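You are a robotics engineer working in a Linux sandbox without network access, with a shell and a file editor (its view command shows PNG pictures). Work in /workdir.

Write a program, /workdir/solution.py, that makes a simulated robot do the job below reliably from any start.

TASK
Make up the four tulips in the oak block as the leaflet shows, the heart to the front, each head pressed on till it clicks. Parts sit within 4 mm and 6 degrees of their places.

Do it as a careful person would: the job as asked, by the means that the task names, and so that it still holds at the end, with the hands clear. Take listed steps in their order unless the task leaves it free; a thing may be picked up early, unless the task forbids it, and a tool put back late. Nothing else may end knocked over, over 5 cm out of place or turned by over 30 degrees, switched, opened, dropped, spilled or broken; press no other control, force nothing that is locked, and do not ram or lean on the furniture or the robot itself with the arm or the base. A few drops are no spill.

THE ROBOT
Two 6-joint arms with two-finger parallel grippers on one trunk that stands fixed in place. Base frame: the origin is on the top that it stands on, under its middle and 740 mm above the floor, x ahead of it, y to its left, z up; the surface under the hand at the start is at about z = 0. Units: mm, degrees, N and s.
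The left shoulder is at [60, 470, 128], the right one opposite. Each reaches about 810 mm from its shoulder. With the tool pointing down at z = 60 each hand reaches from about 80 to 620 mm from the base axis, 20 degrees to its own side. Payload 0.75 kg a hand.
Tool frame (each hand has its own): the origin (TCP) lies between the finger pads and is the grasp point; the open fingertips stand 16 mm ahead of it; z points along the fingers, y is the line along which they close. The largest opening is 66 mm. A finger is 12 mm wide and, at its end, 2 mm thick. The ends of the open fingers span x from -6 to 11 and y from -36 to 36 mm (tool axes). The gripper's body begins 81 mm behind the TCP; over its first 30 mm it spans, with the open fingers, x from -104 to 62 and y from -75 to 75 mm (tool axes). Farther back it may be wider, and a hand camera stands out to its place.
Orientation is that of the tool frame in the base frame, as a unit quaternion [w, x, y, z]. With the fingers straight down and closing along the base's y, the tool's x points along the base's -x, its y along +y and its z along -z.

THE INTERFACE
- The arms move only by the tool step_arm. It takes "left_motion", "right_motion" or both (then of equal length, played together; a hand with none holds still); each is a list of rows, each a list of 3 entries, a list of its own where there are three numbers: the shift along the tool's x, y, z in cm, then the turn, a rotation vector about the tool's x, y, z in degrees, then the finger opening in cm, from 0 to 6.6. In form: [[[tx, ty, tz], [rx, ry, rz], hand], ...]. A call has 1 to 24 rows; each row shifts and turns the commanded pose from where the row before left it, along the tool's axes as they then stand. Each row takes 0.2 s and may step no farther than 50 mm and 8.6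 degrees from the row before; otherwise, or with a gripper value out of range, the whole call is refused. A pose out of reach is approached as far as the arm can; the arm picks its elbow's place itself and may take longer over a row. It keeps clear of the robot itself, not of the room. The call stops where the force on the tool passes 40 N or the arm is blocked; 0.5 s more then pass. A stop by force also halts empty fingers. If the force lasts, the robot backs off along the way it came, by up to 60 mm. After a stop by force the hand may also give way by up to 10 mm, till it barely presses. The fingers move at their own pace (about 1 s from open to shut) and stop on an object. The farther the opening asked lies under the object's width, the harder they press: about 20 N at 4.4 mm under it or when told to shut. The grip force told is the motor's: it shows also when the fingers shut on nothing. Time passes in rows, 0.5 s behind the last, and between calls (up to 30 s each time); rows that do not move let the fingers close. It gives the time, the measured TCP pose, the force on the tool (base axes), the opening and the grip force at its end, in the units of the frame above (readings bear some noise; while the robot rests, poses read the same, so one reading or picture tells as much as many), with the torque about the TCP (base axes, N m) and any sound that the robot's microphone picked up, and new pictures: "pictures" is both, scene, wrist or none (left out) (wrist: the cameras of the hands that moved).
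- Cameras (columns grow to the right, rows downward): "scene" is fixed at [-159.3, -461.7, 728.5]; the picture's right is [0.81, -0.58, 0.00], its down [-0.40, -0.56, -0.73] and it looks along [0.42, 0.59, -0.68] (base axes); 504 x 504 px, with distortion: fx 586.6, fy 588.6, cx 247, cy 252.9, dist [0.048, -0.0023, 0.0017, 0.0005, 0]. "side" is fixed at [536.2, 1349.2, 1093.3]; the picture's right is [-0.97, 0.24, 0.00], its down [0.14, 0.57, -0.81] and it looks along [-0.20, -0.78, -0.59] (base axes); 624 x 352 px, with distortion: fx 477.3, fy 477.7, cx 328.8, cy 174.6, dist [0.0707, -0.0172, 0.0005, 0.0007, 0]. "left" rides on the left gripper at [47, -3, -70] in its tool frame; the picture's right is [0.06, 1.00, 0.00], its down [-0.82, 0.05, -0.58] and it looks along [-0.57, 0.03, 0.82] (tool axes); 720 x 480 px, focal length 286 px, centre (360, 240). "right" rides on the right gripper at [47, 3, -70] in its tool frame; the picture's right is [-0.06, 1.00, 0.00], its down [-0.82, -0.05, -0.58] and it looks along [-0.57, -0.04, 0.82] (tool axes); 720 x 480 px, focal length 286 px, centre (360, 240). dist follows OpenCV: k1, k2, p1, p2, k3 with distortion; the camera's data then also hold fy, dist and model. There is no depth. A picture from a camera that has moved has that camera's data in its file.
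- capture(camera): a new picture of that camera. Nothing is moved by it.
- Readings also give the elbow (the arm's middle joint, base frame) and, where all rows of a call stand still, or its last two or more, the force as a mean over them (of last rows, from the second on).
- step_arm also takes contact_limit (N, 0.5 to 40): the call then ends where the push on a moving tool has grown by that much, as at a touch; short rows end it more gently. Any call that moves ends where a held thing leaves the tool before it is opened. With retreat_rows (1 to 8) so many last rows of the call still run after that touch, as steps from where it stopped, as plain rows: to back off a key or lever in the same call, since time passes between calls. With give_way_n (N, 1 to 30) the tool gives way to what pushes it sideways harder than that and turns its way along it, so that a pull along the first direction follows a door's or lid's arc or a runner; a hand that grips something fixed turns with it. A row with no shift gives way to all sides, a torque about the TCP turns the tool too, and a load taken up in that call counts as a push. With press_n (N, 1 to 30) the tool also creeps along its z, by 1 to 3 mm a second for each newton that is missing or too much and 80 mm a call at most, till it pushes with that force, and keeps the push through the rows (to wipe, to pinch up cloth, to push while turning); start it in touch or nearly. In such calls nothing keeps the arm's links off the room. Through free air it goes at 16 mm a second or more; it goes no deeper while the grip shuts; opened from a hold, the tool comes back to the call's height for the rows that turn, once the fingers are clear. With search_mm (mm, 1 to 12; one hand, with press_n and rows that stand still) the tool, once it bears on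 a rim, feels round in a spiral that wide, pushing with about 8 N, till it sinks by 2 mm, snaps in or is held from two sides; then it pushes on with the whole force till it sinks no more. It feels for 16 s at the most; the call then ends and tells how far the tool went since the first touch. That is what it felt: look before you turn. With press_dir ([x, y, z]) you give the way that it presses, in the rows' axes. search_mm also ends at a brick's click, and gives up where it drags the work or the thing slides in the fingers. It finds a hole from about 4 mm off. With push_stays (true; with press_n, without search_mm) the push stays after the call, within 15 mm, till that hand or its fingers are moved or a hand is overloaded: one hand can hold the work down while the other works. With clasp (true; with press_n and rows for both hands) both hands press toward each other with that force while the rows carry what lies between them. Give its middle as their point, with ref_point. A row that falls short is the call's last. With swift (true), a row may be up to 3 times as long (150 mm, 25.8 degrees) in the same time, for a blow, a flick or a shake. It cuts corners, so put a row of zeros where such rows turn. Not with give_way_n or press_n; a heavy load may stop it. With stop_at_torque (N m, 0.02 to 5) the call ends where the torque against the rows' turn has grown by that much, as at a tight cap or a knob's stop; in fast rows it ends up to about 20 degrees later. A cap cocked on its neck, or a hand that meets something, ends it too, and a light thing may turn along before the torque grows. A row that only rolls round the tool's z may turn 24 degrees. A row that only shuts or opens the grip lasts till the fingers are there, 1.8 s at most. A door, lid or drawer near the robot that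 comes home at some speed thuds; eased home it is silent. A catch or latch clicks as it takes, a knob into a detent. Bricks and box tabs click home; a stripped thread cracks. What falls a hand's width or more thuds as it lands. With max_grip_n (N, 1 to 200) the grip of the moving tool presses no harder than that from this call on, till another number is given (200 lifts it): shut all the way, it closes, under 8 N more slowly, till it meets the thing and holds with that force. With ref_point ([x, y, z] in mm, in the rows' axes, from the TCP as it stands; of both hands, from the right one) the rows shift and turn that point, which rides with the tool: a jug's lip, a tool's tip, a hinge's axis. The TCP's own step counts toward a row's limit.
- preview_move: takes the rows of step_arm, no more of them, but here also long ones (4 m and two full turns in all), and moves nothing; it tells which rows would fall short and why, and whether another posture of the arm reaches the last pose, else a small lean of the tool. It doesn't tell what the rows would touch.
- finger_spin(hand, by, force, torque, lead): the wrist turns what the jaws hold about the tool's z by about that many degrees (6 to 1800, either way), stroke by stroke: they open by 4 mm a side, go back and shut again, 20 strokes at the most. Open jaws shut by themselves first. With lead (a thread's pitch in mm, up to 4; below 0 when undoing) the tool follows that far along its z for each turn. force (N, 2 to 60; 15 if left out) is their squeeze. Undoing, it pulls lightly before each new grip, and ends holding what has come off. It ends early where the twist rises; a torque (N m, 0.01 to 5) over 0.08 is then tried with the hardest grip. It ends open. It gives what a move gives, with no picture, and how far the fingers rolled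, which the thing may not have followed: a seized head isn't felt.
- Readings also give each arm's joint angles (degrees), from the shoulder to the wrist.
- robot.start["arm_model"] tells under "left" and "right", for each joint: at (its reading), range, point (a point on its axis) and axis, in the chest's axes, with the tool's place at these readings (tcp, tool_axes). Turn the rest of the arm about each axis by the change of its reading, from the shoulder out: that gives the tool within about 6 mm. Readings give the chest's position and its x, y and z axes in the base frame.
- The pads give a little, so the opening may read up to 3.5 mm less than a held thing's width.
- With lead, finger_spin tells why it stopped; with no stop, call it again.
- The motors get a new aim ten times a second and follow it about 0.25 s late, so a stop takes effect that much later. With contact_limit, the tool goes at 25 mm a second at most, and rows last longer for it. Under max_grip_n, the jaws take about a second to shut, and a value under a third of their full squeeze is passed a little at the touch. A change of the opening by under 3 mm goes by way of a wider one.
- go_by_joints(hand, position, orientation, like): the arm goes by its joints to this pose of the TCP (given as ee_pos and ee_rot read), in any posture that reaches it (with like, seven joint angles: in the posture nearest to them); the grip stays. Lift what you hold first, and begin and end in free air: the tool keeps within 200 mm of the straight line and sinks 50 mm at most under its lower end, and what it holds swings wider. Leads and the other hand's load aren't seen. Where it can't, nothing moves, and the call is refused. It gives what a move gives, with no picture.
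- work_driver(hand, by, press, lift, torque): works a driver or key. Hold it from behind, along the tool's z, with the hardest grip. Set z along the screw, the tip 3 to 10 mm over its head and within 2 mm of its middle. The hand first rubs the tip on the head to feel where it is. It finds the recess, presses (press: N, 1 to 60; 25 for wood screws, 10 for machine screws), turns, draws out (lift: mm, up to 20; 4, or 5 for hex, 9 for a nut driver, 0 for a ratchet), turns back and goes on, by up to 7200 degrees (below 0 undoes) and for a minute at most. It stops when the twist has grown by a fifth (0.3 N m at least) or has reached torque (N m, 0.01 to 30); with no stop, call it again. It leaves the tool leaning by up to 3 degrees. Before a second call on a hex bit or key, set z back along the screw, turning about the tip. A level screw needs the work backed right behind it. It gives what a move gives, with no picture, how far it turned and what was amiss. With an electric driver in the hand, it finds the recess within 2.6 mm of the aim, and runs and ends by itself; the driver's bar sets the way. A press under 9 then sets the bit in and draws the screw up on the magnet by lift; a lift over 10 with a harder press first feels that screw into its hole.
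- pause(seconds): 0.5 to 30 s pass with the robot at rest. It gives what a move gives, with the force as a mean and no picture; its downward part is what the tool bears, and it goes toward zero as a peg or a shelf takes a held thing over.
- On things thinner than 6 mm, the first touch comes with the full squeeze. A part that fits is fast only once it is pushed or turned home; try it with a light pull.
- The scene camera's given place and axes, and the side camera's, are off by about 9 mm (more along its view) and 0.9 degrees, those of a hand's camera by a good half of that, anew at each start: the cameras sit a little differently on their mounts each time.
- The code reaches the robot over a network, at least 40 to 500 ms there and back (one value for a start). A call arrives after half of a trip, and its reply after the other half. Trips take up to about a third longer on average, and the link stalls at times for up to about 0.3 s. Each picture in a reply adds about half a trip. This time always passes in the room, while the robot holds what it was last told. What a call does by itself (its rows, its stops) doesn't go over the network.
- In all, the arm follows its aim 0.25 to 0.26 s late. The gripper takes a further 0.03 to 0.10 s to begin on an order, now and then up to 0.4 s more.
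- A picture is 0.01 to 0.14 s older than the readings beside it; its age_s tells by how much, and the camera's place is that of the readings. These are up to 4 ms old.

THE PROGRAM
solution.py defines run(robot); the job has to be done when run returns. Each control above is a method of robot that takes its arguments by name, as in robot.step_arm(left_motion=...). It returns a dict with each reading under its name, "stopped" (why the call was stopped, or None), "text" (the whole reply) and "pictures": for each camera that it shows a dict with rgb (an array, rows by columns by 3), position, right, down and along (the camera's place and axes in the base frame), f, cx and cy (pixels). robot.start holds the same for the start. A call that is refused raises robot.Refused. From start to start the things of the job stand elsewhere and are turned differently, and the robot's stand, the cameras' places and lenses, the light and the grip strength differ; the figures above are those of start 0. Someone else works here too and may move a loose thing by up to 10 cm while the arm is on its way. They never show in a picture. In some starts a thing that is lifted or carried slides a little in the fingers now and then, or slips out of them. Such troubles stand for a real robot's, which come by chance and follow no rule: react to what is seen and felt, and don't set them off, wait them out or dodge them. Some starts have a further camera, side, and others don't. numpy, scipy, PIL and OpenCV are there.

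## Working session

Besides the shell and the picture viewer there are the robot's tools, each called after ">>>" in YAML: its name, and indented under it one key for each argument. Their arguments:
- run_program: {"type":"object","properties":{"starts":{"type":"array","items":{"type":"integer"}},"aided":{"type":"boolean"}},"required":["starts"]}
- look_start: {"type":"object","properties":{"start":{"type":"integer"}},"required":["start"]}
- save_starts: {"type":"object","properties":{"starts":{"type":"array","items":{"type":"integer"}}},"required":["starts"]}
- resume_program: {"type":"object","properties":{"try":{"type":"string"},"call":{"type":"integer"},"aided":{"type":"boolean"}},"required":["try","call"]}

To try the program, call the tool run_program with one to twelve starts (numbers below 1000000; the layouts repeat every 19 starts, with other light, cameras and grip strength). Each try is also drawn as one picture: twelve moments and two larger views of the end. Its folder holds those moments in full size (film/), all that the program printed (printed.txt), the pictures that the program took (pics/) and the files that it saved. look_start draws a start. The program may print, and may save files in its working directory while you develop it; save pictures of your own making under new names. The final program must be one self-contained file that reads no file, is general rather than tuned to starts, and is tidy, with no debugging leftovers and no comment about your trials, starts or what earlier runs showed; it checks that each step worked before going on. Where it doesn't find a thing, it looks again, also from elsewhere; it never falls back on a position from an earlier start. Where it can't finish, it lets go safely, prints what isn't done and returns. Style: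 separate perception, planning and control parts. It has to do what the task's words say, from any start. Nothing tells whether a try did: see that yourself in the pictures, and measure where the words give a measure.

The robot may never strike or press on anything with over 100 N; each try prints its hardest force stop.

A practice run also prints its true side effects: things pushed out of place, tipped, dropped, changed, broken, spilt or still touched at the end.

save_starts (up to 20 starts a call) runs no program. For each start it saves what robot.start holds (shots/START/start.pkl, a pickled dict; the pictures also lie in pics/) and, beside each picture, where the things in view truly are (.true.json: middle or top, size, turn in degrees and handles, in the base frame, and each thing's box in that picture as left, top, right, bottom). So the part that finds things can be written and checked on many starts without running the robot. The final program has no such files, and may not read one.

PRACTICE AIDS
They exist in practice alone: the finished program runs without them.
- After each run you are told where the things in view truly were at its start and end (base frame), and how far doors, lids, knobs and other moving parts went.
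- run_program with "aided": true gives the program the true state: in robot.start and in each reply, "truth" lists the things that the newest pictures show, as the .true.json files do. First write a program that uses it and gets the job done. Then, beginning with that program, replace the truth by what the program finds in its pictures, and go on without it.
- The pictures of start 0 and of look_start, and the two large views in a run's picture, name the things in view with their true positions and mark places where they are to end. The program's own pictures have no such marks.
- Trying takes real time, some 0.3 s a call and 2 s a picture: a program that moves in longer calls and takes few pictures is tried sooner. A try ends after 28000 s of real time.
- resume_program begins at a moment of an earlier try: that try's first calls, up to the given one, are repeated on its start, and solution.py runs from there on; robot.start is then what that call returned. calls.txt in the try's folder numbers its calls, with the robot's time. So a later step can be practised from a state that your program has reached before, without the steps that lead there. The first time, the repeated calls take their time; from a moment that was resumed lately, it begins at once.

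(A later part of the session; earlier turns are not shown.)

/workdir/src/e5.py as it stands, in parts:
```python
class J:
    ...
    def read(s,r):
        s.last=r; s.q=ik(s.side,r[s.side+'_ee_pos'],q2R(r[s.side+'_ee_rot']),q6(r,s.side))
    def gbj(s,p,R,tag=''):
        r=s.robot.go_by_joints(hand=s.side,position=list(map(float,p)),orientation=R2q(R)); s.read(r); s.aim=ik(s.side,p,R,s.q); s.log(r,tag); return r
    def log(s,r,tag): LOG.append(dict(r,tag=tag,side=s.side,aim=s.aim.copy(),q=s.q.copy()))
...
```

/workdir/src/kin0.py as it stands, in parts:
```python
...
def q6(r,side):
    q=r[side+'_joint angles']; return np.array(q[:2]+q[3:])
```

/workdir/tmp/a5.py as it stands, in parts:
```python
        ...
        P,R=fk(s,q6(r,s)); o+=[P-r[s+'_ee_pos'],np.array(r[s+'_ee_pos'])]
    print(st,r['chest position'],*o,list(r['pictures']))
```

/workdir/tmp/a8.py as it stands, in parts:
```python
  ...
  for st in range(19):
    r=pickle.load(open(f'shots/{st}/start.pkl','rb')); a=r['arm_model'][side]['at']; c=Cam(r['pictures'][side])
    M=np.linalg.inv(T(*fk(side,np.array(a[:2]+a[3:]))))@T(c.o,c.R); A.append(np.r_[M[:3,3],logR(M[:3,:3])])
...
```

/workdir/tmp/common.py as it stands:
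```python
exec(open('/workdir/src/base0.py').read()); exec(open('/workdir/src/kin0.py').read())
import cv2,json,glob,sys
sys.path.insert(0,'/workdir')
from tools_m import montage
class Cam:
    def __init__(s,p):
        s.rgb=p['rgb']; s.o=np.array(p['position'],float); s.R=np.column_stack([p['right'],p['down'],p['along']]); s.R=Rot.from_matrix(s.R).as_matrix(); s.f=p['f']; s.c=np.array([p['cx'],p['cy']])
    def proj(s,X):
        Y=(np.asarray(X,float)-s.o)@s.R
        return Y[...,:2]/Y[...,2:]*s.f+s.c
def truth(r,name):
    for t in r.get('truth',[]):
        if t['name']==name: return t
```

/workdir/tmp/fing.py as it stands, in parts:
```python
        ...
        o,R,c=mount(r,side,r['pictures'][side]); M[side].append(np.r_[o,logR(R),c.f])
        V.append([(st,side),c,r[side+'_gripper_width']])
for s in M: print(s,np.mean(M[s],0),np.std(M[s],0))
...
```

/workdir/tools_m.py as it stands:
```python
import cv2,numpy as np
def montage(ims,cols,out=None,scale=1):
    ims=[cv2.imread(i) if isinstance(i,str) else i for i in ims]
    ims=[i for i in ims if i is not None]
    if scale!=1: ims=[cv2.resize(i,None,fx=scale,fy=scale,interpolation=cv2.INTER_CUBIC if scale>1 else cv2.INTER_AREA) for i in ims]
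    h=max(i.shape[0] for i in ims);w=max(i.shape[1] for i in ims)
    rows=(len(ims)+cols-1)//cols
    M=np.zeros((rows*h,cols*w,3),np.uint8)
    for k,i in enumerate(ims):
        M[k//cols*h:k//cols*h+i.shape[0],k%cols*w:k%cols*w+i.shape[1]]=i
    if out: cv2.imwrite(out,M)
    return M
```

```bash
mkdir -p /workdir/w && cd /workdir/w && cat > s0_geometry.py <<'E'
"""Make up four tulips in the oak block with a two-armed robot.

The file has five parts: geometry, perception, planning, control and the job itself.
Lengths are in mm, angles in degrees; a pose is a 4 x 4 matrix in the robot's base frame.
"""
import itertools
import math
from collections import namedtuple

import cv2
import numpy as np
from scipy.ndimage import map_coordinates
from scipy.spatial import ConvexHull

cv2.setNumThreads(1)

# =============================================================================================
# Geometry: the parts, the leaflet's design and the robot
# =============================================================================================

# The block's frame: x to the right and y to the back as seen from the heart, z up from the table.
BLOCK_HALF = np.array([110.0, 40.0])
BLOCK_TOP = 44.0
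HOLES = np.array([[x, 0.0, BLOCK_TOP] for x in (-81, -27, 27, 81)])
HEART = np.array([0.0, -25.0, BLOCK_TOP])
HEART_TO_FRONT = -90.0

# The leaflet's design, hole by hole from the left.
STEM_LENGTHS = (161.0, 211.0, 186.0, 136.0)
LEAF_DIRECTIONS = (125.0, 240.0, 300.0, 55.0)
HEAD_COLOURS = ("pink", "white", "yellow", "red")

X, Y, Z = np.eye(3)


class Trouble(Exception):
    """A step did not work out."""


def unit(vector):
    vector = np.asarray(vector, float)
    return vector / (np.linalg.norm(vector, axis=-1, keepdims=True) + 1e-12)


def length(vector):
    return np.linalg.norm(vector, axis=-1)


def wrap(angle):
    return (angle + 180.0) % 360.0 - 180.0


def heading(angle):
    return np.array([math.cos(math.radians(angle)), math.sin(math.radians(angle)), 0.0])


def bearing(vector):
    return math.degrees(math.atan2(vector[1], vector[0]))


def angle_between(a, b):
    return math.degrees(math.acos(np.clip(unit(a) @ unit(b), -1.0, 1.0)))


def turn(vector):
    """The rotation matrix of a rotation vector."""
    return cv2.Rodrigues(np.radians(np.asarray(vector, float)))[0]


def turn_vector(matrix):
    return np.degrees(cv2.Rodrigues(np.ascontiguousarray(matrix[:3, :3]))[0].ravel())


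def turn_onto(a, b):
    """The smallest rotation that takes direction a to direction b."""
    return turn(unit(np.cross(a, b)) * angle_between(a, b))


def frame(axes=None, origin=(0.0, 0.0, 0.0)):
    pose = np.eye(4)
    if axes is not None:
        pose[:3, :3] = axes
    pose[:3, 3] = origin
    return pose


def flat_frame(x, y, yaw, z=0.0):
    return frame(turn(Z * yaw), (x, y, z))


def screw(six):
    return frame(turn(six[:3]), six[3:6])


def inverse(pose):
    return frame(pose[:3, :3].T, -pose[:3, 3] @ pose[:3, :3])


def place(pose, points):
    return np.asarray(points, float) @ pose[:3, :3].T + pose[:3, 3]


def shifted(pose, shift):
    return frame(pose[:3, :3], pose[:3, 3] + shift)


def between(a, b, share):
    """The pose that lies the given share of the way from a to b."""
    axes = a[:3, :3] @ turn(turn_vector(a[:3, :3].T @ b[:3, :3]) * share)
    return frame(axes, a[:3, 3] + (b[:3, 3] - a[:3, 3]) * share)


def along(a, b, spacing):
    return np.linspace(a, b, int(length(np.subtract(b, a)) / spacing) + 2)


def hand_axes(azimuth, pitch, roll=0.0):
    """Tool axes with the fingers raised by pitch from straight down, toward the azimuth."""
    return turn(Z * azimuth) @ turn(Y * (180.0 - pitch)) @ turn(Z * roll)


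def solve(misfit, start, spread, robust=True, rounds=4):
    """Least squares with a prior of the given spread around zero; returns values and misfit."""
    values, spread = np.array(start, float), np.asarray(spread, float)
    for _ in range(rounds):
        errors = misfit(values)
        slopes = np.array([(misfit(values + step) - errors) / 1e-3 for step in np.diag(spread * 1e-3)]).T
        step = np.zeros(len(values))
        for _ in range(4 if robust else 1):
            weights = 1.0 / (1.0 + (errors + slopes @ step) ** 2 / 4.0) if robust else np.ones(len(errors))
            weighted = slopes.T * weights
            step = -np.linalg.solve(weighted @ slopes + np.eye(len(values)), weighted @ errors + values / spread)
        values += step * spread
    return values, misfit(values)


def box_corners(xs, ys, zs):
    return np.array(list(itertools.product(xs, ys, zs)), float)


# The hand as convex solids in the tool frame. A finger is given for the +y side, shut.
FINGER_SOLIDS = (
    np.vstack([box_corners((-2.5, 8), (0, 2), [16]), box_corners((-19, 20), (3, 21), [-36])]),
    np.vstack([box_corners((-19, 24), (3, 42), [-36]), box_corners((-30, 30), (6, 42), [-81])]),
)
BODY_SOLIDS = (
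    box_corners((-35, 35), (-75, 75), (-81, -111)),
    np.vstack([box_corners([-104], (-24, 24), (-92, -112)), box_corners([-62], (-24, 24), [-81]),
               box_corners([-35], (-24, 24), (-81, -140)), box_corners([-85], (-24, 24), [-135])]),
    box_corners((35, 63), (-18, 18), (-62, -111)),
    box_corners((-36, 36), (-42, 42), (-111, -205)),
)
FINGER_EDGES = np.array([[[8.2, 0.7, 15.4], [14.5, 11.8, -13.5]],
                         [[4.6, 0.0, 17.0], [-0.9, -0.1, 16.7]],
                         [[-2.4, -0.1, 15.9], [-15.4, 2.9, -25.7]]])
WIDE_OPEN = 66.0


def hand_solids(opening):
    fingers = [(solid + Y * opening / 2) * (1, side, 1) for side in (1, -1) for solid in FINGER_SOLIDS]
    return fingers + list(BODY_SOLIDS)


class ArmModel:
    """One arm's kinematics, with what calibration has learnt about its joints and its camera.

    "Read" joint angles are those of the motors; "true" ones say where the links really are.
    """

    UPPER, KINK, FORE, HAND = math.hypot(300.0, 59.55), math.atan2(59.55, 300.0), 300.0, 199.7
    # The wrist stays bent one way: the controller loses track of an arm whose wrist is straight.
    LOW = np.array([-170.0, -100.0, 15.0, -168.0, 14.0, -168.0])
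    HIGH = np.array([170.0, 67.0, 172.0, 168.0, 121.0, 168.0])
    # Joint offsets, sag under gravity, the base's shift, the camera's turn and shift.
    ERROR_SPREAD = np.r_[[1.0] * 3, [2.2] * 3, 0.2, 0.2, 0.5, 0.5, [1.0] * 3, [0.4] * 3, [4.0] * 3]

    def __init__(self, side, start):
        self.side = side
        self.mirror = -1.0 if side == "left" else 1.0
        told = start["arm_model"][side]
        self.shoulder = np.array(told["point"][1]) + np.round(start["chest position"])
        self.start_joints = np.delete(told["at"], 2)
        picture = start["pictures"][side]
        u, _, v = np.linalg.svd(np.column_stack([picture[axis] for axis in ("right", "down", "along")]))
        self.told_mount = inverse(self.chain(self.start_joints)[0]) @ frame(u @ v, picture["position"])
        self.errors = np.zeros(len(self.ERROR_SPREAD))

    def chain(self, joints):
        """The tool's pose and, for each joint, a point on its axis and that axis."""
        spin = self.mirror * Z
        waist = turn(spin * joints[0])
        elbow = self.shoulder + waist @ turn(Y * joints[1]) @ (59.55, 0.0, 300.0)
        forearm = waist @ turn(Y * (joints[1] + joints[2]))
        wrist = elbow + forearm[:, 2] * self.FORE
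        rolled = forearm @ turn(spin * joints[3])
        tool = rolled @ turn(Y * joints[4]) @ turn(spin * joints[5])
        points = np.array([self.shoulder, self.shoulder, elbow, wrist, wrist, wrist])
        axes = np.array([spin, waist[:, 1], waist[:, 1], forearm @ spin, rolled[:, 1], tool @ spin])
        return frame(tool, wrist + tool[:, 2] * self.HAND), points, axes

    def rates(self, joints, point=(0.0, 0.0, 0.0)):
        """How far a point of the tool frame moves for one degree of each joint (3 x 6)."""
        tool, points, axes = self.chain(joints)
        return np.radians(np.cross(axes, place(tool, point) - points)).T

    def joint_errors(self, joints):
        tool, points, axes = self.chain(joints)
        hand = np.cross(axes[1:5], place(tool, (-15.0, 0.0, -130.0)) - points[1:5])[:, 2] * 0.008
        forearm = np.cross(axes[1:3], (points[2] + points[3]) / 2 - points[1:3])[:, 2] * 0.009
        load = np.r_[0.0, hand[:2] + forearm, hand[2:], 0.0]
        return self.errors[:6] - load * np.r_[0.0, self.errors[6:10], 0.0]

    @property
    def mount(self):
        """The camera's true pose in the tool frame."""
        return self.told_mount @ screw(self.errors[13:19])

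    def true_joints(self, read):
        return read + self.joint_errors(read)

    def read_joints(self, true):
        return true - self.joint_errors(true - self.errors[:6])

    def tool(self, true):
        return shifted(self.chain(true)[0], self.errors[10:13])

    def reach(self, tool):
        """The true joint angles that put the tool at this pose, or None."""
        wrist = tool[:3, 3] - tool[:3, 2] * self.HAND - self.shoulder - self.errors[10:13]
        cosine = (wrist @ wrist - self.UPPER ** 2 - self.FORE ** 2) / (2 * self.UPPER * self.FORE)
        if abs(cosine) > 0.97:
            return None
        bend = math.acos(cosine)
        waist = math.atan2(wrist[1], wrist[0])
        upper = (math.atan2(math.hypot(wrist[0], wrist[1]), wrist[2])
                 - math.atan2(self.FORE * math.sin(bend), self.UPPER + self.FORE * cosine))
        rest = (turn(Z * math.degrees(waist)) @ turn(Y * math.degrees(upper + bend))).T @ tool[:3, :3]
        joints = np.degrees([self.mirror * waist, upper - self.KINK, bend + self.KINK,
                             self.mirror * math.atan2(rest[1, 2], rest[0, 2]),
                             math.acos(np.clip(rest[2, 2], -1.0, 1.0)),
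                             self.mirror * math.atan2(rest[2, 1], -rest[2, 0])])
        return joints if (joints > self.LOW).all() and (joints < self.HIGH).all() else None

    def joints_in(self, reply):
        """The read joint angles of a reply, sharpened by its finer reading of the tool's place."""
        joints = np.delete(reply[self.side + "_joint angles"], 2)
        rates = self.rates(joints)
        gap = reply[self.side + "_ee_pos"] - self.chain(joints)[0][:3, 3]
        return joints + rates.T @ np.linalg.solve(rates @ rates.T + np.eye(3) * 20.0, gap)
E
cat > s1_camera.py <<'E'


# =============================================================================================
# Perception: pictures, outlines and calibration
# =============================================================================================

# Points of a thing, the pixels where they were seen, and the direction in which each is telling.
Marks = namedtuple("Marks", "view points pixels normals")
Fit = namedtuple("Fit", "pose marks support")


class View:
    """One picture of a hand's camera, with the joint angles that it was taken at."""

    def __init__(self, model, reply, others=()):
        picture = reply["pictures"][model.side]
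        self.model = model
        self.joints = model.joints_in(reply)
        self.opening = reply[model.side + "_gripper_width"]
        self.focal = picture["f"]
        self.centre = np.array([picture["cx"], picture["cy"]]) - 0.5
        self.rgb = np.asarray(picture["rgb"])
        self.others = others
        self._colour = None
        self.update()

    def update(self):
        """Takes the camera's pose from the arm's present calibration."""
        self.tool = self.model.tool(self.model.true_joints(self.joints))
        self.camera = self.tool @ self.model.mount
        self._open = None

    @property
    def eye(self):
        return self.camera[:3, 3]

    @property
    def colour(self):
        if self._colour is None:
            self._colour = cv2.GaussianBlur(self.rgb.astype(np.float32), (0, 0), 0.7)
        return self._colour

    def project(self, points):
        local = (np.asarray(points, float) - self.eye) @ self.camera[:3, :3]
        return local[..., :2] / np.maximum(local[..., 2:], 1.0) * self.focal + self.centre

    def rays(self, pixels):
        flat = (np.asarray(pixels, float) - self.centre) / self.focal
        return unit(np.concatenate([flat, np.ones_like(flat[..., :1])], -1)) @ self.camera[:3, :3].T

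    def on_level(self, pixels, height):
        rays = self.rays(pixels)
        return self.eye + rays * (height - self.eye[2]) / np.minimum(rays[..., 2:], -1e-3)

    def scale(self, point):
        """Pixels to the millimetre at a point."""
        return self.focal / max((point - self.eye) @ self.camera[:3, 2], 1.0)

    def sample(self, image, pixels):
        """The image's values at the pixels, interpolated."""
        where = [pixels[..., 1], pixels[..., 0]]
        if image.ndim == 2:
            return map_coordinates(image, where, order=1, mode="nearest")
        return np.stack([map_coordinates(image[..., k], where, order=1, mode="nearest") for k in range(3)], -1)

    def cover(self, solids):
        """The mask of the pixels that these convex solids hide."""
        mask = np.zeros(self.rgb.shape[:2], np.uint8)
        for solid in solids:
            if ((solid - self.eye) @ self.camera[:3, 2]).max() > 5.0:
                pixels = np.clip(self.project(solid), -5000, 5000).astype(np.int32)
                cv2.fillConvexPoly(mask, cv2.convexHull(pixels), 1)
        return mask

    @property
    def open(self):
        """The mask of the pixels that no finger hides."""
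        if self._open is None:
            fingers = [place(self.tool, solid) for solid in hand_solids(self.opening)[:4]]
            hidden = cv2.dilate(self.cover(fingers + list(self.others)), np.ones((5, 5), np.uint8))
            self._open = np.pad(hidden[3:-3, 3:-3] == 0, 3)
        return self._open

    def pick(self, image, pixels):
        """The image's values at the nearest pixels; the rim's values stand for what lies beyond."""
        columns = np.clip(np.rint(pixels[..., 0]), 0, image.shape[1] - 1).astype(int)
        rows = np.clip(np.rint(pixels[..., 1]), 0, image.shape[0] - 1).astype(int)
        return image[rows, columns]

    def shows(self, points):
        return self.pick(self.open, self.project(points))


def greenness(colour):
    """About 0.3 to 0.6 on the green parts, and at or below zero on wood, petals and paper."""
    return (colour[..., 1] - np.maximum(colour[..., 0], colour[..., 2])) / (colour[..., 1] + 20.0)


def find_edges(view, pose, points, outward, reach, gate=None):
    """Looks for the outline near points of a thing, along the given directions in the picture.

    gate(inside, outside) weighs a step by the colours on its two sides.
    """
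    pixels = view.project(place(pose, points))
    offsets = np.arange(-reach - 2.5, reach + 2.6, 0.5)
    line = pixels[:, None] + offsets[None, :, None] * outward[:, None]
    across = (outward[:, ::-1] * (1, -1))[:, None]
    colours = sum(view.sample(view.colour, line + across * k) for k in (-1, 0, 1)) / 3
    steps = length(colours[:, 5:-3] - colours[:, 3:-5])
    scores = steps / (colours[:, 4:-4].mean(-1) + 40.0)
    if gate is not None:
        scores = scores * gate(colours[:, :-8], colours[:, 8:])
    peaks = (steps[:, 1:-1] >= steps[:, :-2]) & (steps[:, 1:-1] >= steps[:, 2:])
    scores = scores[:, 1:-1] * peaks
    best = (scores / (1.0 + (offsets[5:-5] / (reach + 1.0)) ** 2)).argmax(1)
    rows = np.arange(len(points))
    before, top, after = (steps[rows, best + k] for k in range(3))
    found = offsets[best + 5] + 0.25 * np.clip((before - after) / (before - 2 * top + after - 1e-6), -2, 2)
    good = scores[rows, best] > 0.025
    return Marks(view, points[good], (pixels + found[:, None] * outward)[good], outward[good])


def line_normals(view, pose, points, directions):
    """Unit normals, in the picture, of lines through points of a thing."""
    tangents = unit(view.project(place(pose, points + directions)) - view.project(place(pose, points)))
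    return tangents[:, ::-1] * (1, -1)


def point_marks(view, points, pixels):
    count = len(points)
    return Marks(view, np.repeat(points, 2, 0), np.repeat(pixels, 2, 0), np.tile(np.eye(2), (count, 1)))


def mark_errors(marks, pose):
    return ((marks.view.project(place(pose, marks.points)) - marks.pixels) * marks.normals).sum(1)


def fit_pose(pose, observe, spread, reaches, pivot=None):
    """Moves a thing's pose until its outline lies on the edges in the pictures.

    observe(pose, reach) returns the marks and how many were looked for. spread tells how far the
    pose may be off, as turns and shifts in the axes of the pivot.
    """
    pivot = pose if pivot is None else pivot
    rest, change = inverse(pivot) @ pose, np.zeros(6)
    for reach in reaches:
        marks, sought = observe(pivot @ screw(change) @ rest, reach)
        if not sum(len(m.points) for m in marks):
            return Fit(pose, [], 0.0)

        def misfit(values):
            moved = pivot @ screw(values) @ rest
            return np.concatenate([mark_errors(m, moved) for m in marks]) / max(0.5, reach / 5)

        change, _ = solve(misfit, change, spread, rounds=2)
    pose = pivot @ screw(change) @ rest
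    kept = [(m, np.abs(mark_errors(m, pose)) < 1.2) for m in marks]
    marks = [Marks(m.view, m.points[k], m.pixels[k], m.normals[k]) for m, k in kept]
    return Fit(pose, marks, sum(len(m.points) for m in marks) / max(sought, 1))


def find_fingers(view):
    """Fits the fingers' edges; the marks tie the camera to its own hand."""
    points, directions = [], []
    for (a, b), count in zip(FINGER_EDGES, (12, 4, 16)):
        for side in (1, -1):
            points.append((np.linspace(a, b, count) + Y * view.opening / 2) * (1, side, 1))
            directions.append(np.tile(unit(b - a) * (1, side, 1), (count, 1)))
    points, directions = np.vstack(points), np.vstack(directions)
    normals = line_normals(view, view.tool, points, directions)
    grey = np.log(cv2.GaussianBlur(view.colour.mean(-1), (0, 0), 1.3) + 20.0)
    slope_x, slope_y = cv2.Sobel(grey, cv2.CV_32F, 1, 0), cv2.Sobel(grey, cv2.CV_32F, 0, 1)
    shifts = box_corners(np.arange(-10, 10.1, 0.8), np.arange(-10, 10.1, 0.8), np.arange(-12, 12.1, 1.5))
    shifts = shifts @ view.camera[:3, :3].T
    pixels = view.project(place(view.tool, points[::2])[None] + shifts[:, None])
    slopes = np.abs(view.pick(slope_x, pixels) * normals[::2, 0] + view.pick(slope_y, pixels) * normals[::2, 1])
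    shift = shifts[np.sqrt(slopes).sum(1).argmax()]

    def observe(pose, reach):
        return [find_edges(view, pose, points, line_normals(view, pose, points, directions), reach)], len(points)

    return fit_pose(shifted(view.tool, shift), observe, [0.4] * 3 + [3.0] * 3, (4, 2), view.camera)


def blobs(mask, least):
    """The middles and the OpenCV statistics of a mask's blobs."""
    _, _, stats, middles = cv2.connectedComponentsWithStats(mask.astype(np.uint8))
    keep = np.flatnonzero(stats[1:, cv2.CC_STAT_AREA] >= least) + 1
    return middles[keep], stats[keep]


def hole_pixels(view):
    """Small dark spots on wood."""
    red = view.colour[..., 0]
    around = cv2.morphologyEx(view.colour, cv2.MORPH_CLOSE, np.ones((25, 25), np.uint8))
    wood = (around[..., 0] > around[..., 2] * 1.08) & (around[..., 0] >= around[..., 1] - 3)
    middles, stats = blobs((red < around[..., 0] * 0.7) & wood & view.open, 3)
    return middles[stats[:, 2:4].max(1) < 28]


def heart_pixels(view):
    red, green, blue = np.moveaxis(view.colour + 8.0, -1, 0)
    return blobs(((red - green - 1.5 * (green - blue)) / red > 0.22) & view.open, 12)[0]


def block_spots(view):
    """Finds the heart and three or four holes; returns the block's rough pose and these marks."""
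    holes, best = hole_pixels(view), None
    on_top = view.on_level(holes, BLOCK_TOP)[:, :2]
    for heart in heart_pixels(view):
        middle = view.on_level(heart, BLOCK_TOP)[:2]
        near = np.flatnonzero(length(on_top - middle) < 115)
        for (a, b), first in itertools.product(itertools.permutations(near, 2), range(3)):
            if abs(length(on_top[a] - on_top[b]) - 54) > 16:
                continue
            model = np.c_[np.array([HEART, HOLES[first], HOLES[first + 1]])[:, :2], np.ones(3)]
            mapping = np.linalg.solve(model, [middle, on_top[a], on_top[b]])
            stretch = np.abs(np.log(np.linalg.svd(mapping[:2], compute_uv=False) + 1e-9)).max()
            if stretch > 0.33 or np.linalg.det(mapping[:2]) < 0:
                continue
            gaps = length((np.c_[HOLES[:, :2], np.ones(4)] @ mapping)[:, None] - on_top[near])
            matched = gaps.min(1) < 7
            score = matched.sum() - stretch - gaps.min(1)[matched].sum() / 15
            if matched.sum() >= 3 and (best is None or score > best[0]):
                marks = point_marks(view, np.vstack([HEART, HOLES[matched]]),
                                    np.vstack([heart, holes[near[gaps.argmin(1)[matched]]]]))
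                best = score, flat_frame(*mapping[2], bearing(mapping[0])), marks
    return best and best[1:]


def block_edges(view, pose, reach):
    """Marks on the rim of the block's top and on the foot of the faces that look at the camera."""
    corners = np.c_[np.array([(1, 1), (-1, 1), (-1, -1), (1, -1)]) * BLOCK_HALF, np.full(4, BLOCK_TOP)]
    eye = place(inverse(pose), view.eye)
    points, directions = [], []
    for a, b in zip(corners, np.roll(corners, -1, 0)):
        rim, outward = along(a, b, 6.0)[1:-1], np.cross(unit(b - a), Z)
        facing = (eye - a) @ outward
        for height in [BLOCK_TOP] + [0.0] * bool(facing > 25):
            if not 0 < facing < 25:
                points.append(rim * (1, 1, height / BLOCK_TOP))
                directions.append(np.tile(unit(b - a), (len(rim), 1)))
    points, directions = np.vstack(points), np.vstack(directions)
    seen = view.shows(place(pose, points))
    points, directions = points[seen], directions[seen]
    return find_edges(view, pose, points, line_normals(view, pose, points, directions), reach), len(points)


def find_block(view):
    """The block's pose as this one picture has it, found without a guess; None if it isn't seen."""
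    found = block_spots(view)
    if found is None:
        return None
    pose, spots = found
    spread = [4.0] * 3 + [12.0] * 3
    pose = fit_pose(pose, lambda _, reach: ([spots], 1), spread, (20, 5), view.camera).pose

    def observe(pose, reach):
        edges, sought = block_edges(view, pose, reach)
        return [spots, edges], sought + len(spots.points)

    fit = fit_pose(pose, observe, spread, (9, 5, 2), view.camera)
    return fit if fit.support > 0.45 and len(fit.marks[0].points) >= 6 else None


def levelled(pose):
    return flat_frame(pose[0, 3], pose[1, 3], bearing(pose[:3, 0]))


def calibrate(models, finger_fits, block_fits, block):
    """Fits the arms' errors and the block's pose to all marks; returns that pose and the misfits."""
    sights = []
    for fit, on_block in [(fit, False) for fit in finger_fits] + [(fit, True) for fit in block_fits]:
        marks = Marks(fit.marks[0].view, *(np.concatenate(part) for part in list(zip(*fit.marks))[1:]))
        # Play in the joints moves the whole picture a little; that shared part weighs less.
        play = np.diag([0.1] * 3 + [0.5] * 3) * (1.0 if on_block else 0.4)
        camera, errors = marks.view.camera, mark_errors(marks, fit.pose)
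        shared = np.array([mark_errors(marks, camera @ screw(step) @ inverse(camera) @ fit.pose) - errors
                           for step in play]).T
        directions, sizes, _ = np.linalg.svd(shared, full_matrices=False)
        noise = 0.08 * math.sqrt(len(errors))
        sights.append((marks, on_block, (directions / np.hypot(sizes, noise)).T))
    size = len(ArmModel.ERROR_SPREAD)

    def block_at(values):
        return block @ flat_frame(*values[-3:])

    def misfit(values):
        for k, model in enumerate(models):
            model.errors = values[k * size:(k + 1) * size].copy()
        errors = []
        for marks, on_block, weights in sights:
            marks.view.update()
            errors.append(weights @ mark_errors(marks, block_at(values) if on_block else marks.view.tool))
        return np.concatenate(errors)

    spread = np.r_[np.tile(ArmModel.ERROR_SPREAD, len(models)), 100.0, 100.0, 30.0]
    values = np.r_[np.concatenate([model.errors for model in models]), 0.0, 0.0, 0.0]
    values, _ = solve(misfit, values, spread, robust=False, rounds=2)
    values, errors = solve(misfit, values, spread, rounds=1)
    return block_at(values), length(errors.reshape(-1, 6))
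E
cd /workdir; cat > tmp/lib.py <<'E'
import sys,glob,pickle,json,time,os
sys.path.insert(0,'/workdir')
from tools_m import montage
for _f in sorted(glob.glob('/workdir/w/s[0-9]*.py')): exec(compile(open(_f).read(),_f,'exec'))
np.set_printoptions(precision=2, suppress=True, linewidth=170)
def truth(r,name):
    for t in r.get('truth',[]):
        if t['name']==name: return t
def draw(view,fits=(),pts=(),scale=1,flip=False):
    im=cv2.resize(view.rgb[...,::-1].copy(),None,fx=scale,fy=scale,interpolation=cv2.INTER_CUBIC)
    def dot(p,c,r=1): cv2.circle(im,tuple(np.round(np.clip((p+.5)*scale-.5,-9e3,9e3)).astype(int)),r,c,-1)
    for f in fits:
        if f is None: continue
        for m in f.marks:
            if m.view is view:
                for p in m.pixels: dot(p,(255,0,255))
    for P in pts:
        for p in view.project(np.atleast_2d(P)): dot(p,(255,255,0))
    return im[::-1,::-1].copy() if flip else im
E
cat > tmp/t1.py <<'E'
exec(open('tmp/lib.py').read())
out=[];ims=[]
for st in range(19):
    r=pickle.load(open(f'shots/{st}/start.pkl','rb'))
    for s in('left','right'):
        m=ArmModel(s,r); v=View(m,r); t=time.time(); f=find_fingers(v); t1=time.time()-t
        d=inverse(m.told_mount)@inverse(f.pose)@v.camera
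        m.errors[13:]=np.r_[turn_vector(d),d[:3,3]]; v.update()
        t=time.time(); b=find_block(v); t2=time.time()-t
        tr=[x for x in json.load(open(f'shots/{st}/pics/000_{s}.true.json'))['things'] if x['name']=='oak block']
        print(st,s,round(f.support,2),m.errors[13:],'%.2f %.2f'%(t1,t2),(round(b.support,2),b.pose[:2,3]-tr[0]['centre'][:2],round(wrap(bearing(b.pose[:3,0])-tr[0]['yaw']))) if b else None, bool(tr))
        out.append(m.errors[13:])
        if st in(2,6,13): 
            im=draw(v,[f,b]); im[~v.open]=im[~v.open]//2+40; ims.append(im)
print(np.mean(out,0),np.std(out,0)); montage(ims,2,'tmp/a.png')
E
python3 tmp/t1.py
```

```text
0 left 0.98 [-0.34 -0.44 -0.22 -3.47 -5.36  9.99] 0.06 0.02 None True
0 right 0.98 [-0.25  0.63  0.13  0.35  2.06 -7.17] 0.04 0.02 None True
1 left 1.0 [ 0.63 -0.38 -0.04 -6.06  2.14 -0.03] 0.04 0.05 (1.0, array([20.07, 23.21]), -4) True
1 right 1.0 [-0.21  0.28 -0.24 -0.07 -0.05  4.91] 0.04 0.02 None True
2 left 1.0 [ 0.24 -0.09 -0.13  1.43 -1.77  4.73] 0.04 0.05 (1.0, array([ -8.64, -13.16]), -1) True
2 right 1.0 [ 0.4  -0.16 -0.23  3.06  1.04 -6.36] 0.04 0.03 (0.96, array([ 1.44, 15.7 ]), 0) True
3 left 1.0 [-0.49  0.14  0.39  1.33  2.02  1.66] 0.04 0.06 (0.91, array([-15.22, -14.8 ]), 0) True
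3 right 1.0 [-0.36  0.07  0.    0.02 -0.77  8.42] 0.04 0.01 None True
4 left 1.0 [-0.31  0.23 -0.15  6.51  4.11  2.56] 0.04 0.05 None True
4 right 1.0 [ 0.2  -0.33 -0.41 -2.75  2.75  6.79] 0.04 0.03 None True
5 left 0.95 [ 0.8  -0.09 -0.4  -0.71 -6.24  0.05] 0.04 0.07 (1.0, array([ 11.15, -11.45]), 0) True
5 right 0.98 [ 0.33  0.38  0.36  5.28  5.94 -5.39] 0.04 0.02 None True
6 left 1.0 [-0.31  0.51 -0.31  3.58 -0.89  9.04] 0.04 0.09 None True
6 right 1.0 [ 0.11 -0.08  0.33 -2.   -0.94 -1.5 ] 0.04 0.03 (0.98, array([ 1.22, -8.73]), -2) True
7 left 1.0 [ 0.43 -0.27  0.25  4.08 -3.5  -1.98] 0.04 0.05 (1.0, array([-2.79, -1.65]), -6) True
7 right 1.0 [ 0.16 -0.25 -0.11 -4.39  1.48 -4.46] 0.04 0.03 (0.99, array([23.17, -3.31]), -1) True
8 left 0.86 [-0.3   0.73 -0.5  -4.58 -0.71 13.89] 0.04 0.06 (0.56, array([730.75, 280.91]), 2) True
8 right 0.98 [ 0.07  0.14 -0.22  3.38  2.64 -0.66] 0.04 0.02 None True
9 left 0.69 [ 0.2  -0.   -0.25 -3.76 -5.46  9.7 ] 0.04 0.06 (0.99, array([7.2 , 9.73]), 1) True
9 right 0.7 [-0.39 -0.12 -0.21 -0.34 -1.57  9.97] 0.04 0.01 None True
10 left 0.97 [ 0.31  0.15  0.14 -1.24 -2.09  5.93] 0.04 0.05 None True
10 right 0.73 [ 0.32  0.16 -0.26  1.04 -1.34 11.43] 0.04 0.01 None True
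11 left 1.0 [ 0.01  0.12  0.    2.92 -1.86 -0.55] 0.04 0.07 (0.98, array([-8.15,  2.45]), 2) True
11 right 1.0 [0.14 0.07 0.09 5.3  3.59 2.72] 0.04 0.02 (1.0, array([-10.5 ,   6.32]), 2) True
12 left 0.98 [ 0.26  0.34 -0.04 -0.48  0.07  4.13] 0.04 0.05 (1.0, array([ -3.76, -10.3 ]), -2) True
12 right 1.0 [ 0.37 -0.3   0.55  0.54 -3.23 -0.29] 0.04 0.03 (1.0, array([ 19.55, -11.45]), -1) True
13 left 0.94 [-0.17 -0.19 -0.03  2.31 -1.8   4.5 ] 0.04 0.10 None True
13 right 0.81 [-0.13  0.77 -0.97 -2.24  1.79  4.48] 0.05 0.02 None True
14 left 1.0 [ 0.26  0.52 -0.14  2.56 -1.39  4.67] 0.04 0.06 (0.98, array([11.1 , -1.48]), 2) True
14 right 0.98 [ 0.07 -0.17 -0.01  3.18  1.45 10.81] 0.04 0.01 None True
15 left 0.97 [ 0.36  0.51 -0.15 -4.98  1.27  1.14] 0.04 0.07 None True
15 right 0.98 [ 0.14 -0.25  0.15  5.81 -2.81  0.58] 0.04 0.01 None True
16 left 1.0 [ 0.35  0.27 -0.24  4.84  2.42 -5.37] 0.04 0.01 None True
16 right 0.98 [-0.16 -0.87 -0.31 -3.41  3.02 -0.  ] 0.04 0.02 (1.0, array([  5.41, -28.43]), -3) True
17 left 0.98 [ 0.69 -0.03  0.22  2.01 -2.61  0.01] 0.04 0.07 (0.98, array([-8.86, -2.18]), 2) True
17 right 0.72 [ 0.48 -0.3   0.7  -2.14 -2.41 10.76] 0.04 0.01 None True
18 left 0.7 [ 0.04  0.3  -0.24 -7.29 -7.81  8.54] 0.04 0.05 (0.98, array([22.79, -0.13]), 2) True
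18 right 0.72 [ 0.34  0.06 -0.19 -2.65 -2.54 -1.29] 0.04 0.01 None True
[ 0.11  0.05 -0.07  0.18 -0.51  3.06] [0.32 0.35 0.3  3.51 2.99 5.43]
```

View /workdir/tmp/a.png

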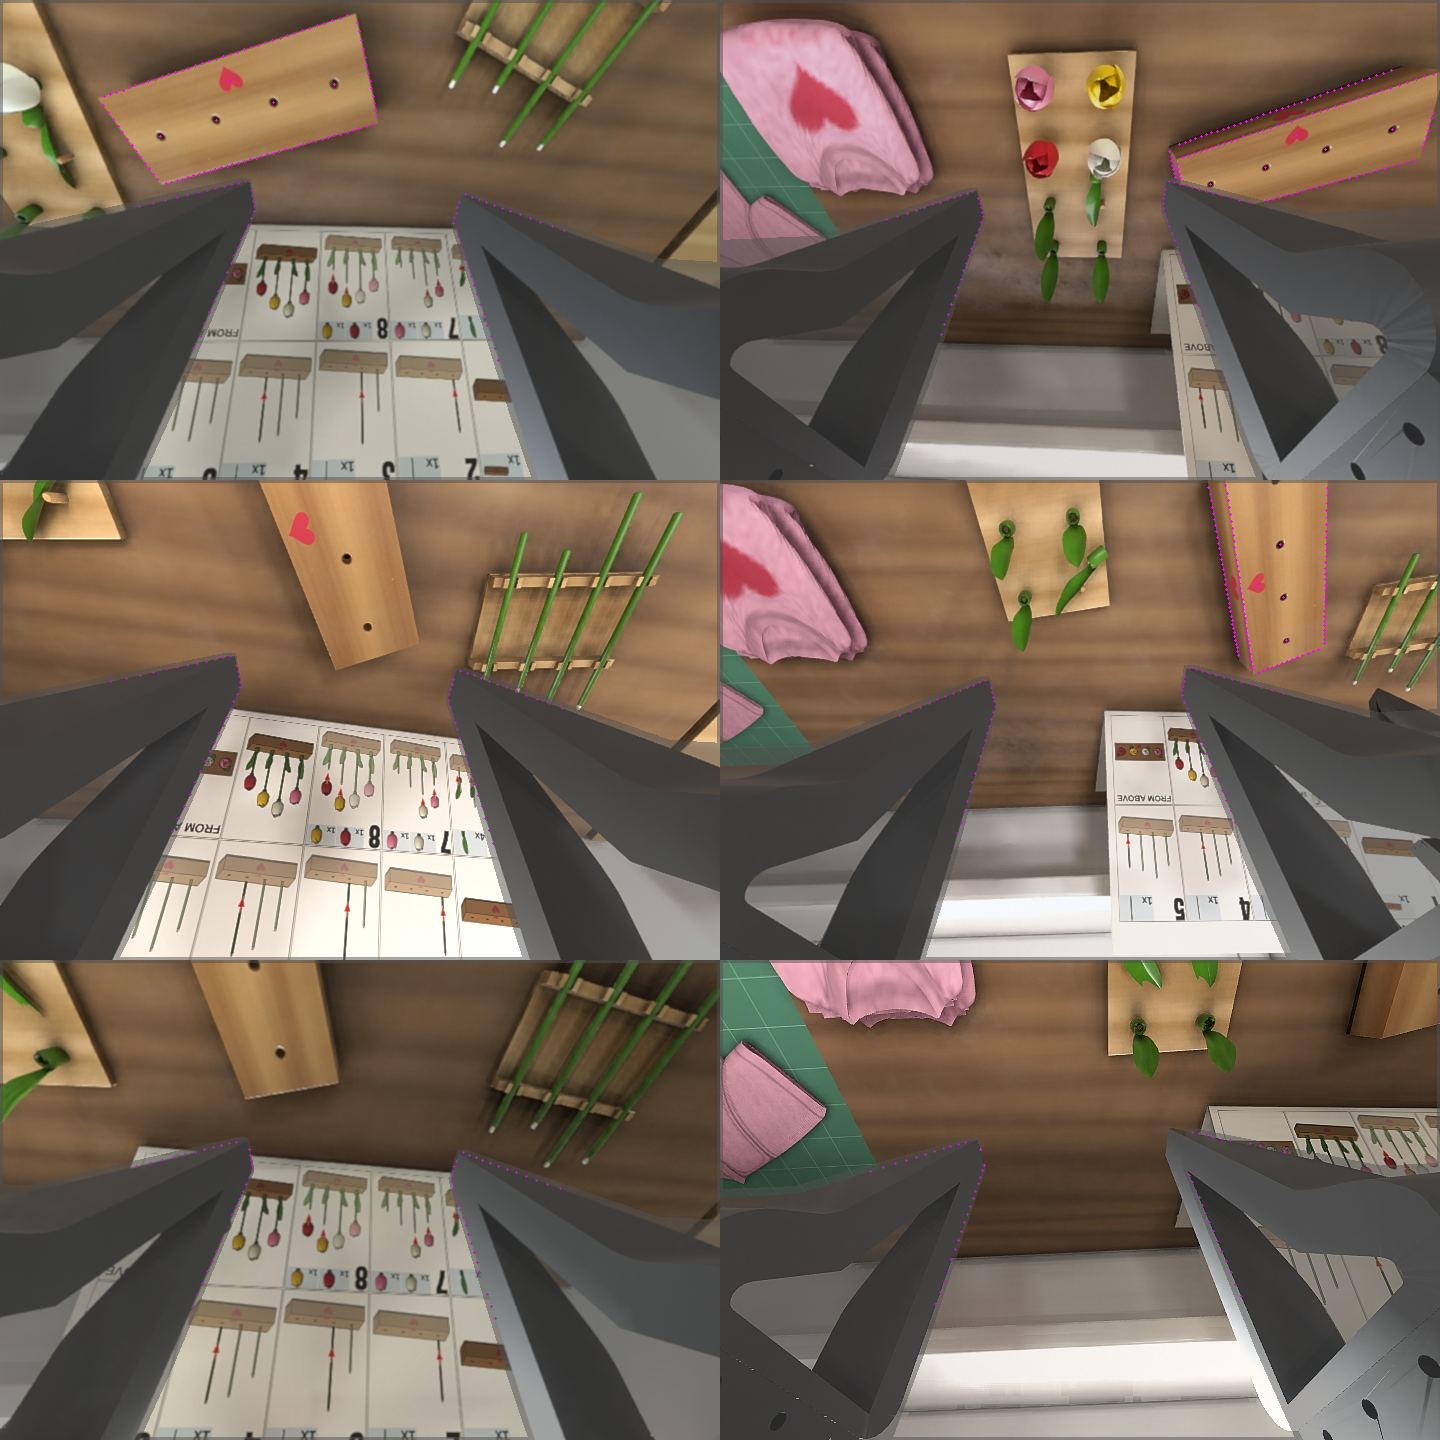

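```bash
cd /workdir/w; python3 - <<'E'
s=open('s4_control.py').read()
a=s.index('    def look(self, arm):')
s=s[:a]+'''    def look(self, *arms):
        """New pictures from the cameras of these arms, at rest."""
        still = {arm.side + "_motion": arm.rows_to(arm.aim) for arm in arms}
        reply = self.take_in(self.robot.step_arm(pictures="wrist", **still))
        hands = {arm: [place(arm.tool, solid) for solid in hand_solids(arm.width)] for arm in self.arms}
        views = [View(arm.model, reply, hands[self.other(arm)]) for arm in arms]
        return views if len(arms) > 1 else views[0]
'''
s=s.replace("        self.load = NO_BALLS\n\n    @property\n    def joints","        self.load = NO_BALLS\n        self.force = np.zeros(3)\n\n    @property\n    def joints")
open('s4_control.py','w').write(s)
E
cat > s5_job.py <<'E'


# =============================================================================================
# The job
# =============================================================================================

class Job:
    def __init__(self, robot):
        self.scene = Scene()
        self.rig = Rig(robot, self.scene)
        self.block = None

    # ----- Getting to know the arms and the table

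    def park(self, arm):
        """Takes a hand out of the other's way."""
        side = 1.0 if arm is self.rig.left else -1.0
        self.rig.travel(arm, frame(hand_axes(-30 * side, 0), (260.0, 350.0 * side, 270.0)))

    def view_of(self, arm, target, azimuth, pitch, distance, roll=0.0):
        """A picture of a place from about this side, or None where the arm can't get there."""
        space = self.rig.space(arm)
        for more, steeper in ((0, 0), (30, 0), (30, 12), (70, 12), (70, 25)):
            pose = aim_camera(arm.model, target, azimuth, pitch - math.copysign(steeper, pitch), distance + more, roll)
            if space.room([pose]) > 18:
                self.rig.travel(arm, pose)
                return self.rig.look(arm)
        return None

    def seek_block(self, arm):
        """Looks over the table from several places until the block is seen."""
        side = 1.0 if arm is self.rig.right else -1.0
        spots = [(320, 20), (250, 20), (390, 20), (320, 140), (320, -100)]
        if self.block is not None:
            spots.insert(0, self.block[:2, 3])
        for (x, y), azimuth in itertools.product(spots, (10, 70)):
            view = self.view_of(arm, np.array([x, y, BLOCK_TOP]), side * azimuth, 0, 330)
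            fit = view and find_block(view)
            if fit:
                self.block = levelled(fit.pose)
                return fit
        raise Trouble("the block is not to be seen")

    def calibrate(self):
        """Looks at the block from many postures, to learn how each arm and camera is off."""
        rig = self.rig
        for _ in range(3):
            finger_fits, block_fits = [], []
            for arm, side in ((rig.right, 1.0), (rig.left, -1.0)):
                self.park(rig.other(arm))
                fits = [self.seek_block(arm)]
                for azimuth, pitch, distance in ((-10, -32, 220), (-25, 25, 220), (20, 42, 250), (60, 10, 180),
                                                 (105, 38, 230), (135, 5, 210), (70, -30, 220)):
                    view = self.view_of(arm, place(self.block, Z * BLOCK_TOP), side * azimuth, pitch, distance)
                    fits.append(view and find_block(view))
                fits = [fit for fit in fits if fit]
                finger_fits += find_fingers([fit.marks[0].view for fit in fits])
                block_fits += fits
            self.block, misfits = calibrate([arm.model for arm in rig.arms], finger_fits, block_fits, self.block)
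            note("calibrate", misfits, [arm.model.errors.copy() for arm in rig.arms], self.block)
            if len(block_fits) >= 10 and np.percentile(misfits, 85) < 5:
                return
        raise Trouble("the cameras could not be calibrated")
E
cat > dev.py <<'E'


import os, pickle, time, traceback
np.set_printoptions(precision=2, suppress=True, linewidth=170)
LOG = []
class Spy:
    def __init__(s, robot):
        s.robot, s.start, s.Refused, s.n = robot, robot.start, robot.Refused, 0
        s.keep(robot.start, 'start', {})
    def keep(s, r, name, kw):
        d = dict(r); d['pictures'] = {k: {a: b for a, b in p.items() if a != 'rgb'} for k, p in r.get('pictures', {}).items()}
        d.update(n=s.n, call=name, kw={k: v for k, v in kw.items() if not k.endswith('motion')}, wall=time.time(), cpu=time.process_time())
        for p in r.get('pictures', {}).values(): p['n'] = s.n
        LOG.append(d); Spy.last = r
        for t in r.get('truth') or []: TRUTH.setdefault(t['name'], []).append((s.n, t))
    def __getattr__(s, name):
        def call(**kw):
            r = getattr(s.robot, name)(**kw); s.n += 1; s.keep(r, name, kw); return r
        return call
TRUTH = {}
NOTES = []
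def _short(v):
    if isinstance(v, np.ndarray) and v.shape == (4, 4): return 'T%s z%s x%s' % (v[:3, 3].round(1), v[:3, 2].round(2), v[:3, 0].round(2))
    if isinstance(v, float): return '%.2f' % v
    if isinstance(v, (list, tuple)): return '[' + ', '.join(map(_short, v)) + ']'
    return str(v)
def note(*a):
    n = LOG[-1]['n'] if LOG else -1
    NOTES.append((n,) + a)
    with open('notes.txt', 'a') as f: f.write('%d t%.0f %s\n' % (n, next((r['time_s'] for r in LOG[::-1] if 'time_s' in r), 0), ' '.join(map(_short, a))))
def savelog():
    pickle.dump(dict(log=LOG, notes=NOTES), open('log.pkl', 'wb'))
def start_number(): return int(os.getcwd().split('start')[-1].split('_')[0])
_main = globals().get('experiment') or run
def run(robot):
    try: _main(Spy(robot))
    except Exception:
        note('CRASH', traceback.format_exc()); print(traceback.format_exc()[-600:])
    finally:
        note('end cpu', time.process_time(), 'wall', time.time() - LOG[0]['wall']); savelog()
E
cat > x_collect.py <<'E'


def experiment(robot):
    job=Job(robot); rig=job.rig; sc=job.scene
    sc.put_box('clutter',frame(origin=(300,0,0)),(500,600,85))
    sc.put_box('leaflet',frame(turn(Y*25),(440,110,0))@frame(origin=(100,0,100)),(100,320,200))
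    job.calibrate()
    lay=pickle.load(open('/workdir/tmp/lay2.pkl','rb'))[start_number()%19]
    L,R=rig.arms
    def shot(tag,arm,*a):
        v=job.view_of(arm,*a); note('shot',tag,arm.side,v is not None,a[1:]); return v
    c=np.r_[lay['rest'][:2],21]
    shot('overL',L,np.array([290,270,21.]),0,-10,400)
    shot('rest',L,c,lay['rest'][2]+90-90,-10,260)
    shot('rest',L,c,lay['rest'][2]+90,-35,230)
    shot('leaflet',L,np.array([500,120,30.]),-10,15,300)
    job.park(L)
    for o in(44,22,6): rig.grip(L,o); rig.look(L); note('shot','finger','left',True,o)
    rig.grip(L,66)
    b=np.r_[lay['board'][:2],20]; u=heading(lay['board'][2]+90); a=lay['board'][2]+90
    shot('overR',R,np.array([320,-190,20.]),80,-10,420)
    shot('top',R,b,a+90,-12,270)
    shot('top',R,b+u*70,a+90,-12,190)
    shot('obl',R,b+u*66,a+90,30,210)
    shot('obl',R,b+u*66,a+140,30,210)
    shot('obl',R,b+u*66,a+10,20,210)
    shot('obl',R,b-u*66,a+90,40,230)
    shot('obl',R,b-u*66,a+30,40,230)
    shot('top',R,b-u*66,a+30,-12,190)
    job.park(R)
    for o in(44,22,6): rig.grip(R,o); rig.look(R); note('shot','finger','right',True,o)
E
cat > /workdir/build.sh <<'E'
#!/bin/sh
# usage: build.sh [experiment file]
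cd /workdir/w; cat s[0-9]*.py $1 dev.py > ../solution.py; python3 -m py_compile ../solution.py
E
chmod +x /workdir/build.sh; cd /workdir; cat tmp/lay.py | head -30; python3 -c "
import pickle;L=pickle.load(open('tmp/lay.pkl','rb'));print(type(L)); x=L[0]; print(type(x), list(x)[:20] if isinstance(x,dict) else x[:2])"
```

```text
exec(open('tmp/common.py').read())
LAY={}
for i in range(19):
    T={};seen=set()
    for f in glob.glob(f'shots/{i}/pics/*.true.json'):
        for t in json.load(open(f))['things']:
            k=(t['name'],tuple(t.get('centre',[])))
            if k in seen: continue
            seen.add(k); T.setdefault(t['name'],[]).append(t)
    if 'peg board' not in T: T['peg board']=[dict(name='peg board',centre=[277,-237,13],size=[124,250,26],yaw=-99)]
    if 'stem rest' not in T:
        c=np.mean([T[n][0]['centre'] for n in T if n.endswith(' stem')],0)
        T['stem rest']=[dict(name='stem rest',centre=list(c),size=[150,90,23],yaw=T['long stem'][0]['yaw'])]
    if 'leaflet' not in T: T['leaflet']=[dict(name='leaflet',centre=[580,130,133],size=[420,193,265],yaw=-90)]
    LAY[i]=T
pickle.dump(LAY,open('tmp/lay.pkl','wb'))
ims=[]
for i,T in LAY.items():
    im=np.full((300,440,3),255,np.uint8); S=.42
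    px=lambda p:np.column_stack([220-np.asarray(p)[:,1]*S,290-np.asarray(p)[:,0]*S]).astype(np.int32)
    for n,ts in T.items():
        for t in ts:
            a,b=t['size'][:2]
            if n.endswith(' stem'): b=t['size'][2]
            P=(np.array([[a,b,0],[-a,b,0],[-a,-b,0],[a,-b,0]])/2)@Rz(math.radians(t['yaw'])).T+t['centre']
            col=(0,150,0) if 'leaf' in n and n!='leaflet' else (0,0,0)
            if n=='tulip leaf' and t['tilt']>20: col=(0,0,255)
            cv2.polylines(im,[px(P)],True,col,1)
            if n=='oak block': cv2.circle(im,tuple(px([Rz(math.radians(t['yaw']))@[0,-25,0]+t['centre']])[0].tolist()),3,(0,0,255),-1)
    for p,r in(((0,0),55),((60,470),100),((60,-470),100)): cv2.circle(im,tuple(px([p])[0].tolist()),int(r*S),(200,0,0))
<class 'dict'>
<class 'dict'> ['oak block', 'short stem', 'tulip leaf', 'longest stem', 'long stem', 'shortest stem', 'pink tulip head', 'white tulip head', 'yellow tulip head', 'red tulip head', 'peg board', 'leaflet', 'folded pink t-shirt', 'stem rest']
```

```bash
cd /workdir; python3 -c "
import pickle;L=pickle.load(open('tmp/lay.pkl','rb'))
f=lambda t:[t['centre'][0],t['centre'][1],t['yaw']]
pickle.dump({i:dict(rest=f(T['stem rest'][0]),board=f(T['peg board'][0]),block=f(T['oak block'][0])) for i,T in L.items()},open('tmp/lay2.pkl','wb'))
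for i,T in L.items(): print(i,f(T['oak block'][0]),f(T['stem rest'][0]),f(T['peg board'][0]),f(T['leaflet'][0]),[t['tilt'] for t in T['tulip leaf']])"; ./build.sh x_collect.py
```

```text
0 [258.0, 71.0, 62.0] [np.float64(282.5), np.float64(317.0), -111.0] [311.0, -183.0, -68.0] [548.0, 169.0, -90.0] [3, 3, 3, 78]
1 [325.0, 7.0, -174.0] [np.float64(320.75), np.float64(292.5), -62.0] [275.0, -197.0, -93.0] [580, 130, -90] [3, 3, 3, 73]
2 [358.0, 13.0, -71.0] [272.0, 281.0, -109.0] [388.0, -211.0, -91.0] [595.0, 119.0, -89.0] [76, 3, 3, 3]
3 [382.0, 86.0, 114.0] [337.0, 296.0, -87.0] [255.0, -161.0, -100.0] [618.0, 197.0, -89.0] [81, 3, 3, 3]
4 [290.0, 61.0, -81.0] [np.float64(304.5), np.float64(364.0), -127.0] [398.0, -172.0, -89.0] [591.0, 196.0, -86.0] [74, 3, 81, 3]
5 [363.0, 60.0, -105.0] [345.0, 319.0, -83.0] [360.0, -211.0, -108.0] [610.0, 118.0, -91.0] [3, 67, 3, 3]
6 [311.0, 37.0, 25.0] [370.0, 259.0, -82.0] [232.0, -211.0, -83.0] [613.0, 68.0, -94.0] [3, 3, 78, 3]
7 [332.0, 139.0, 1.0] [333.0, 320.0, -100.0] [427.0, -65.0, -106.0] [580, 130, -90] [3, 3, 3, 3]
8 [273.0, -43.0, 13.0] [258.0, 146.0, -102.0] [354.0, -266.0, -110.0] [591.0, 87.0, -86.0] [3, 85, 83, 79]
9 [399.0, 71.0, -104.0] [278.0, 305.0, -101.0] [313.0, -170.0, -75.0] [580, 130, -90] [3, 81, 3, 3]
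10 [286.0, 116.0, -124.0] [329.0, 321.0, -89.0] [291.0, -114.0, -75.0] [553.0, 177.0, -89.0] [77, 3, 103, 3]
11 [312.0, 71.0, -178.0] [263.0, 236.0, -73.0] [265.0, -112.0, -66.0] [597.0, 206.0, -84.0] [3, 3, 3, 3]
12 [309.0, 5.0, -100.0] [172.0, 237.0, -73.0] [267.0, -283.0, -71.0] [561.0, 67.0, -87.0] [3, 3, 3, 3]
13 [269.0, -37.0, -168.0] [343.0, 251.0, -99.0] [266.0, -249.0, -89.0] [562.0, 15.0, -94.0] [75, 73, 3, 3]
14 [295.0, 50.0, 138.0] [296.0, 250.0, -97.0] [334.0, -181.0, -75.0] [580, 130, -90] [3, 3, 3, 3]
15 [248.0, 70.0, -50.0] [280.0, 294.0, -67.0] [219.0, -173.0, -72.0] [564.0, 87.0, -88.0] [3, 3, 3, 109]
16 [302.0, -81.0, -4.0] [np.float64(287.0), np.float64(229.0), -53.0] [277, -237, -99] [580, 130, -90] [76, 80, 92, 3]
17 [293.0, 120.0, 52.0] [345.0, 352.0, -89.0] [341.0, -131.0, -80.0] [620.0, 144.0, -89.0] [3, 81, 3, 3]
18 [287.0, 112.0, 173.0] [354.0, 357.0, -107.0] [255.0, -73.0, -100.0] [571.0, 104.0, -89.0] [77, 3, 3, 70]
```

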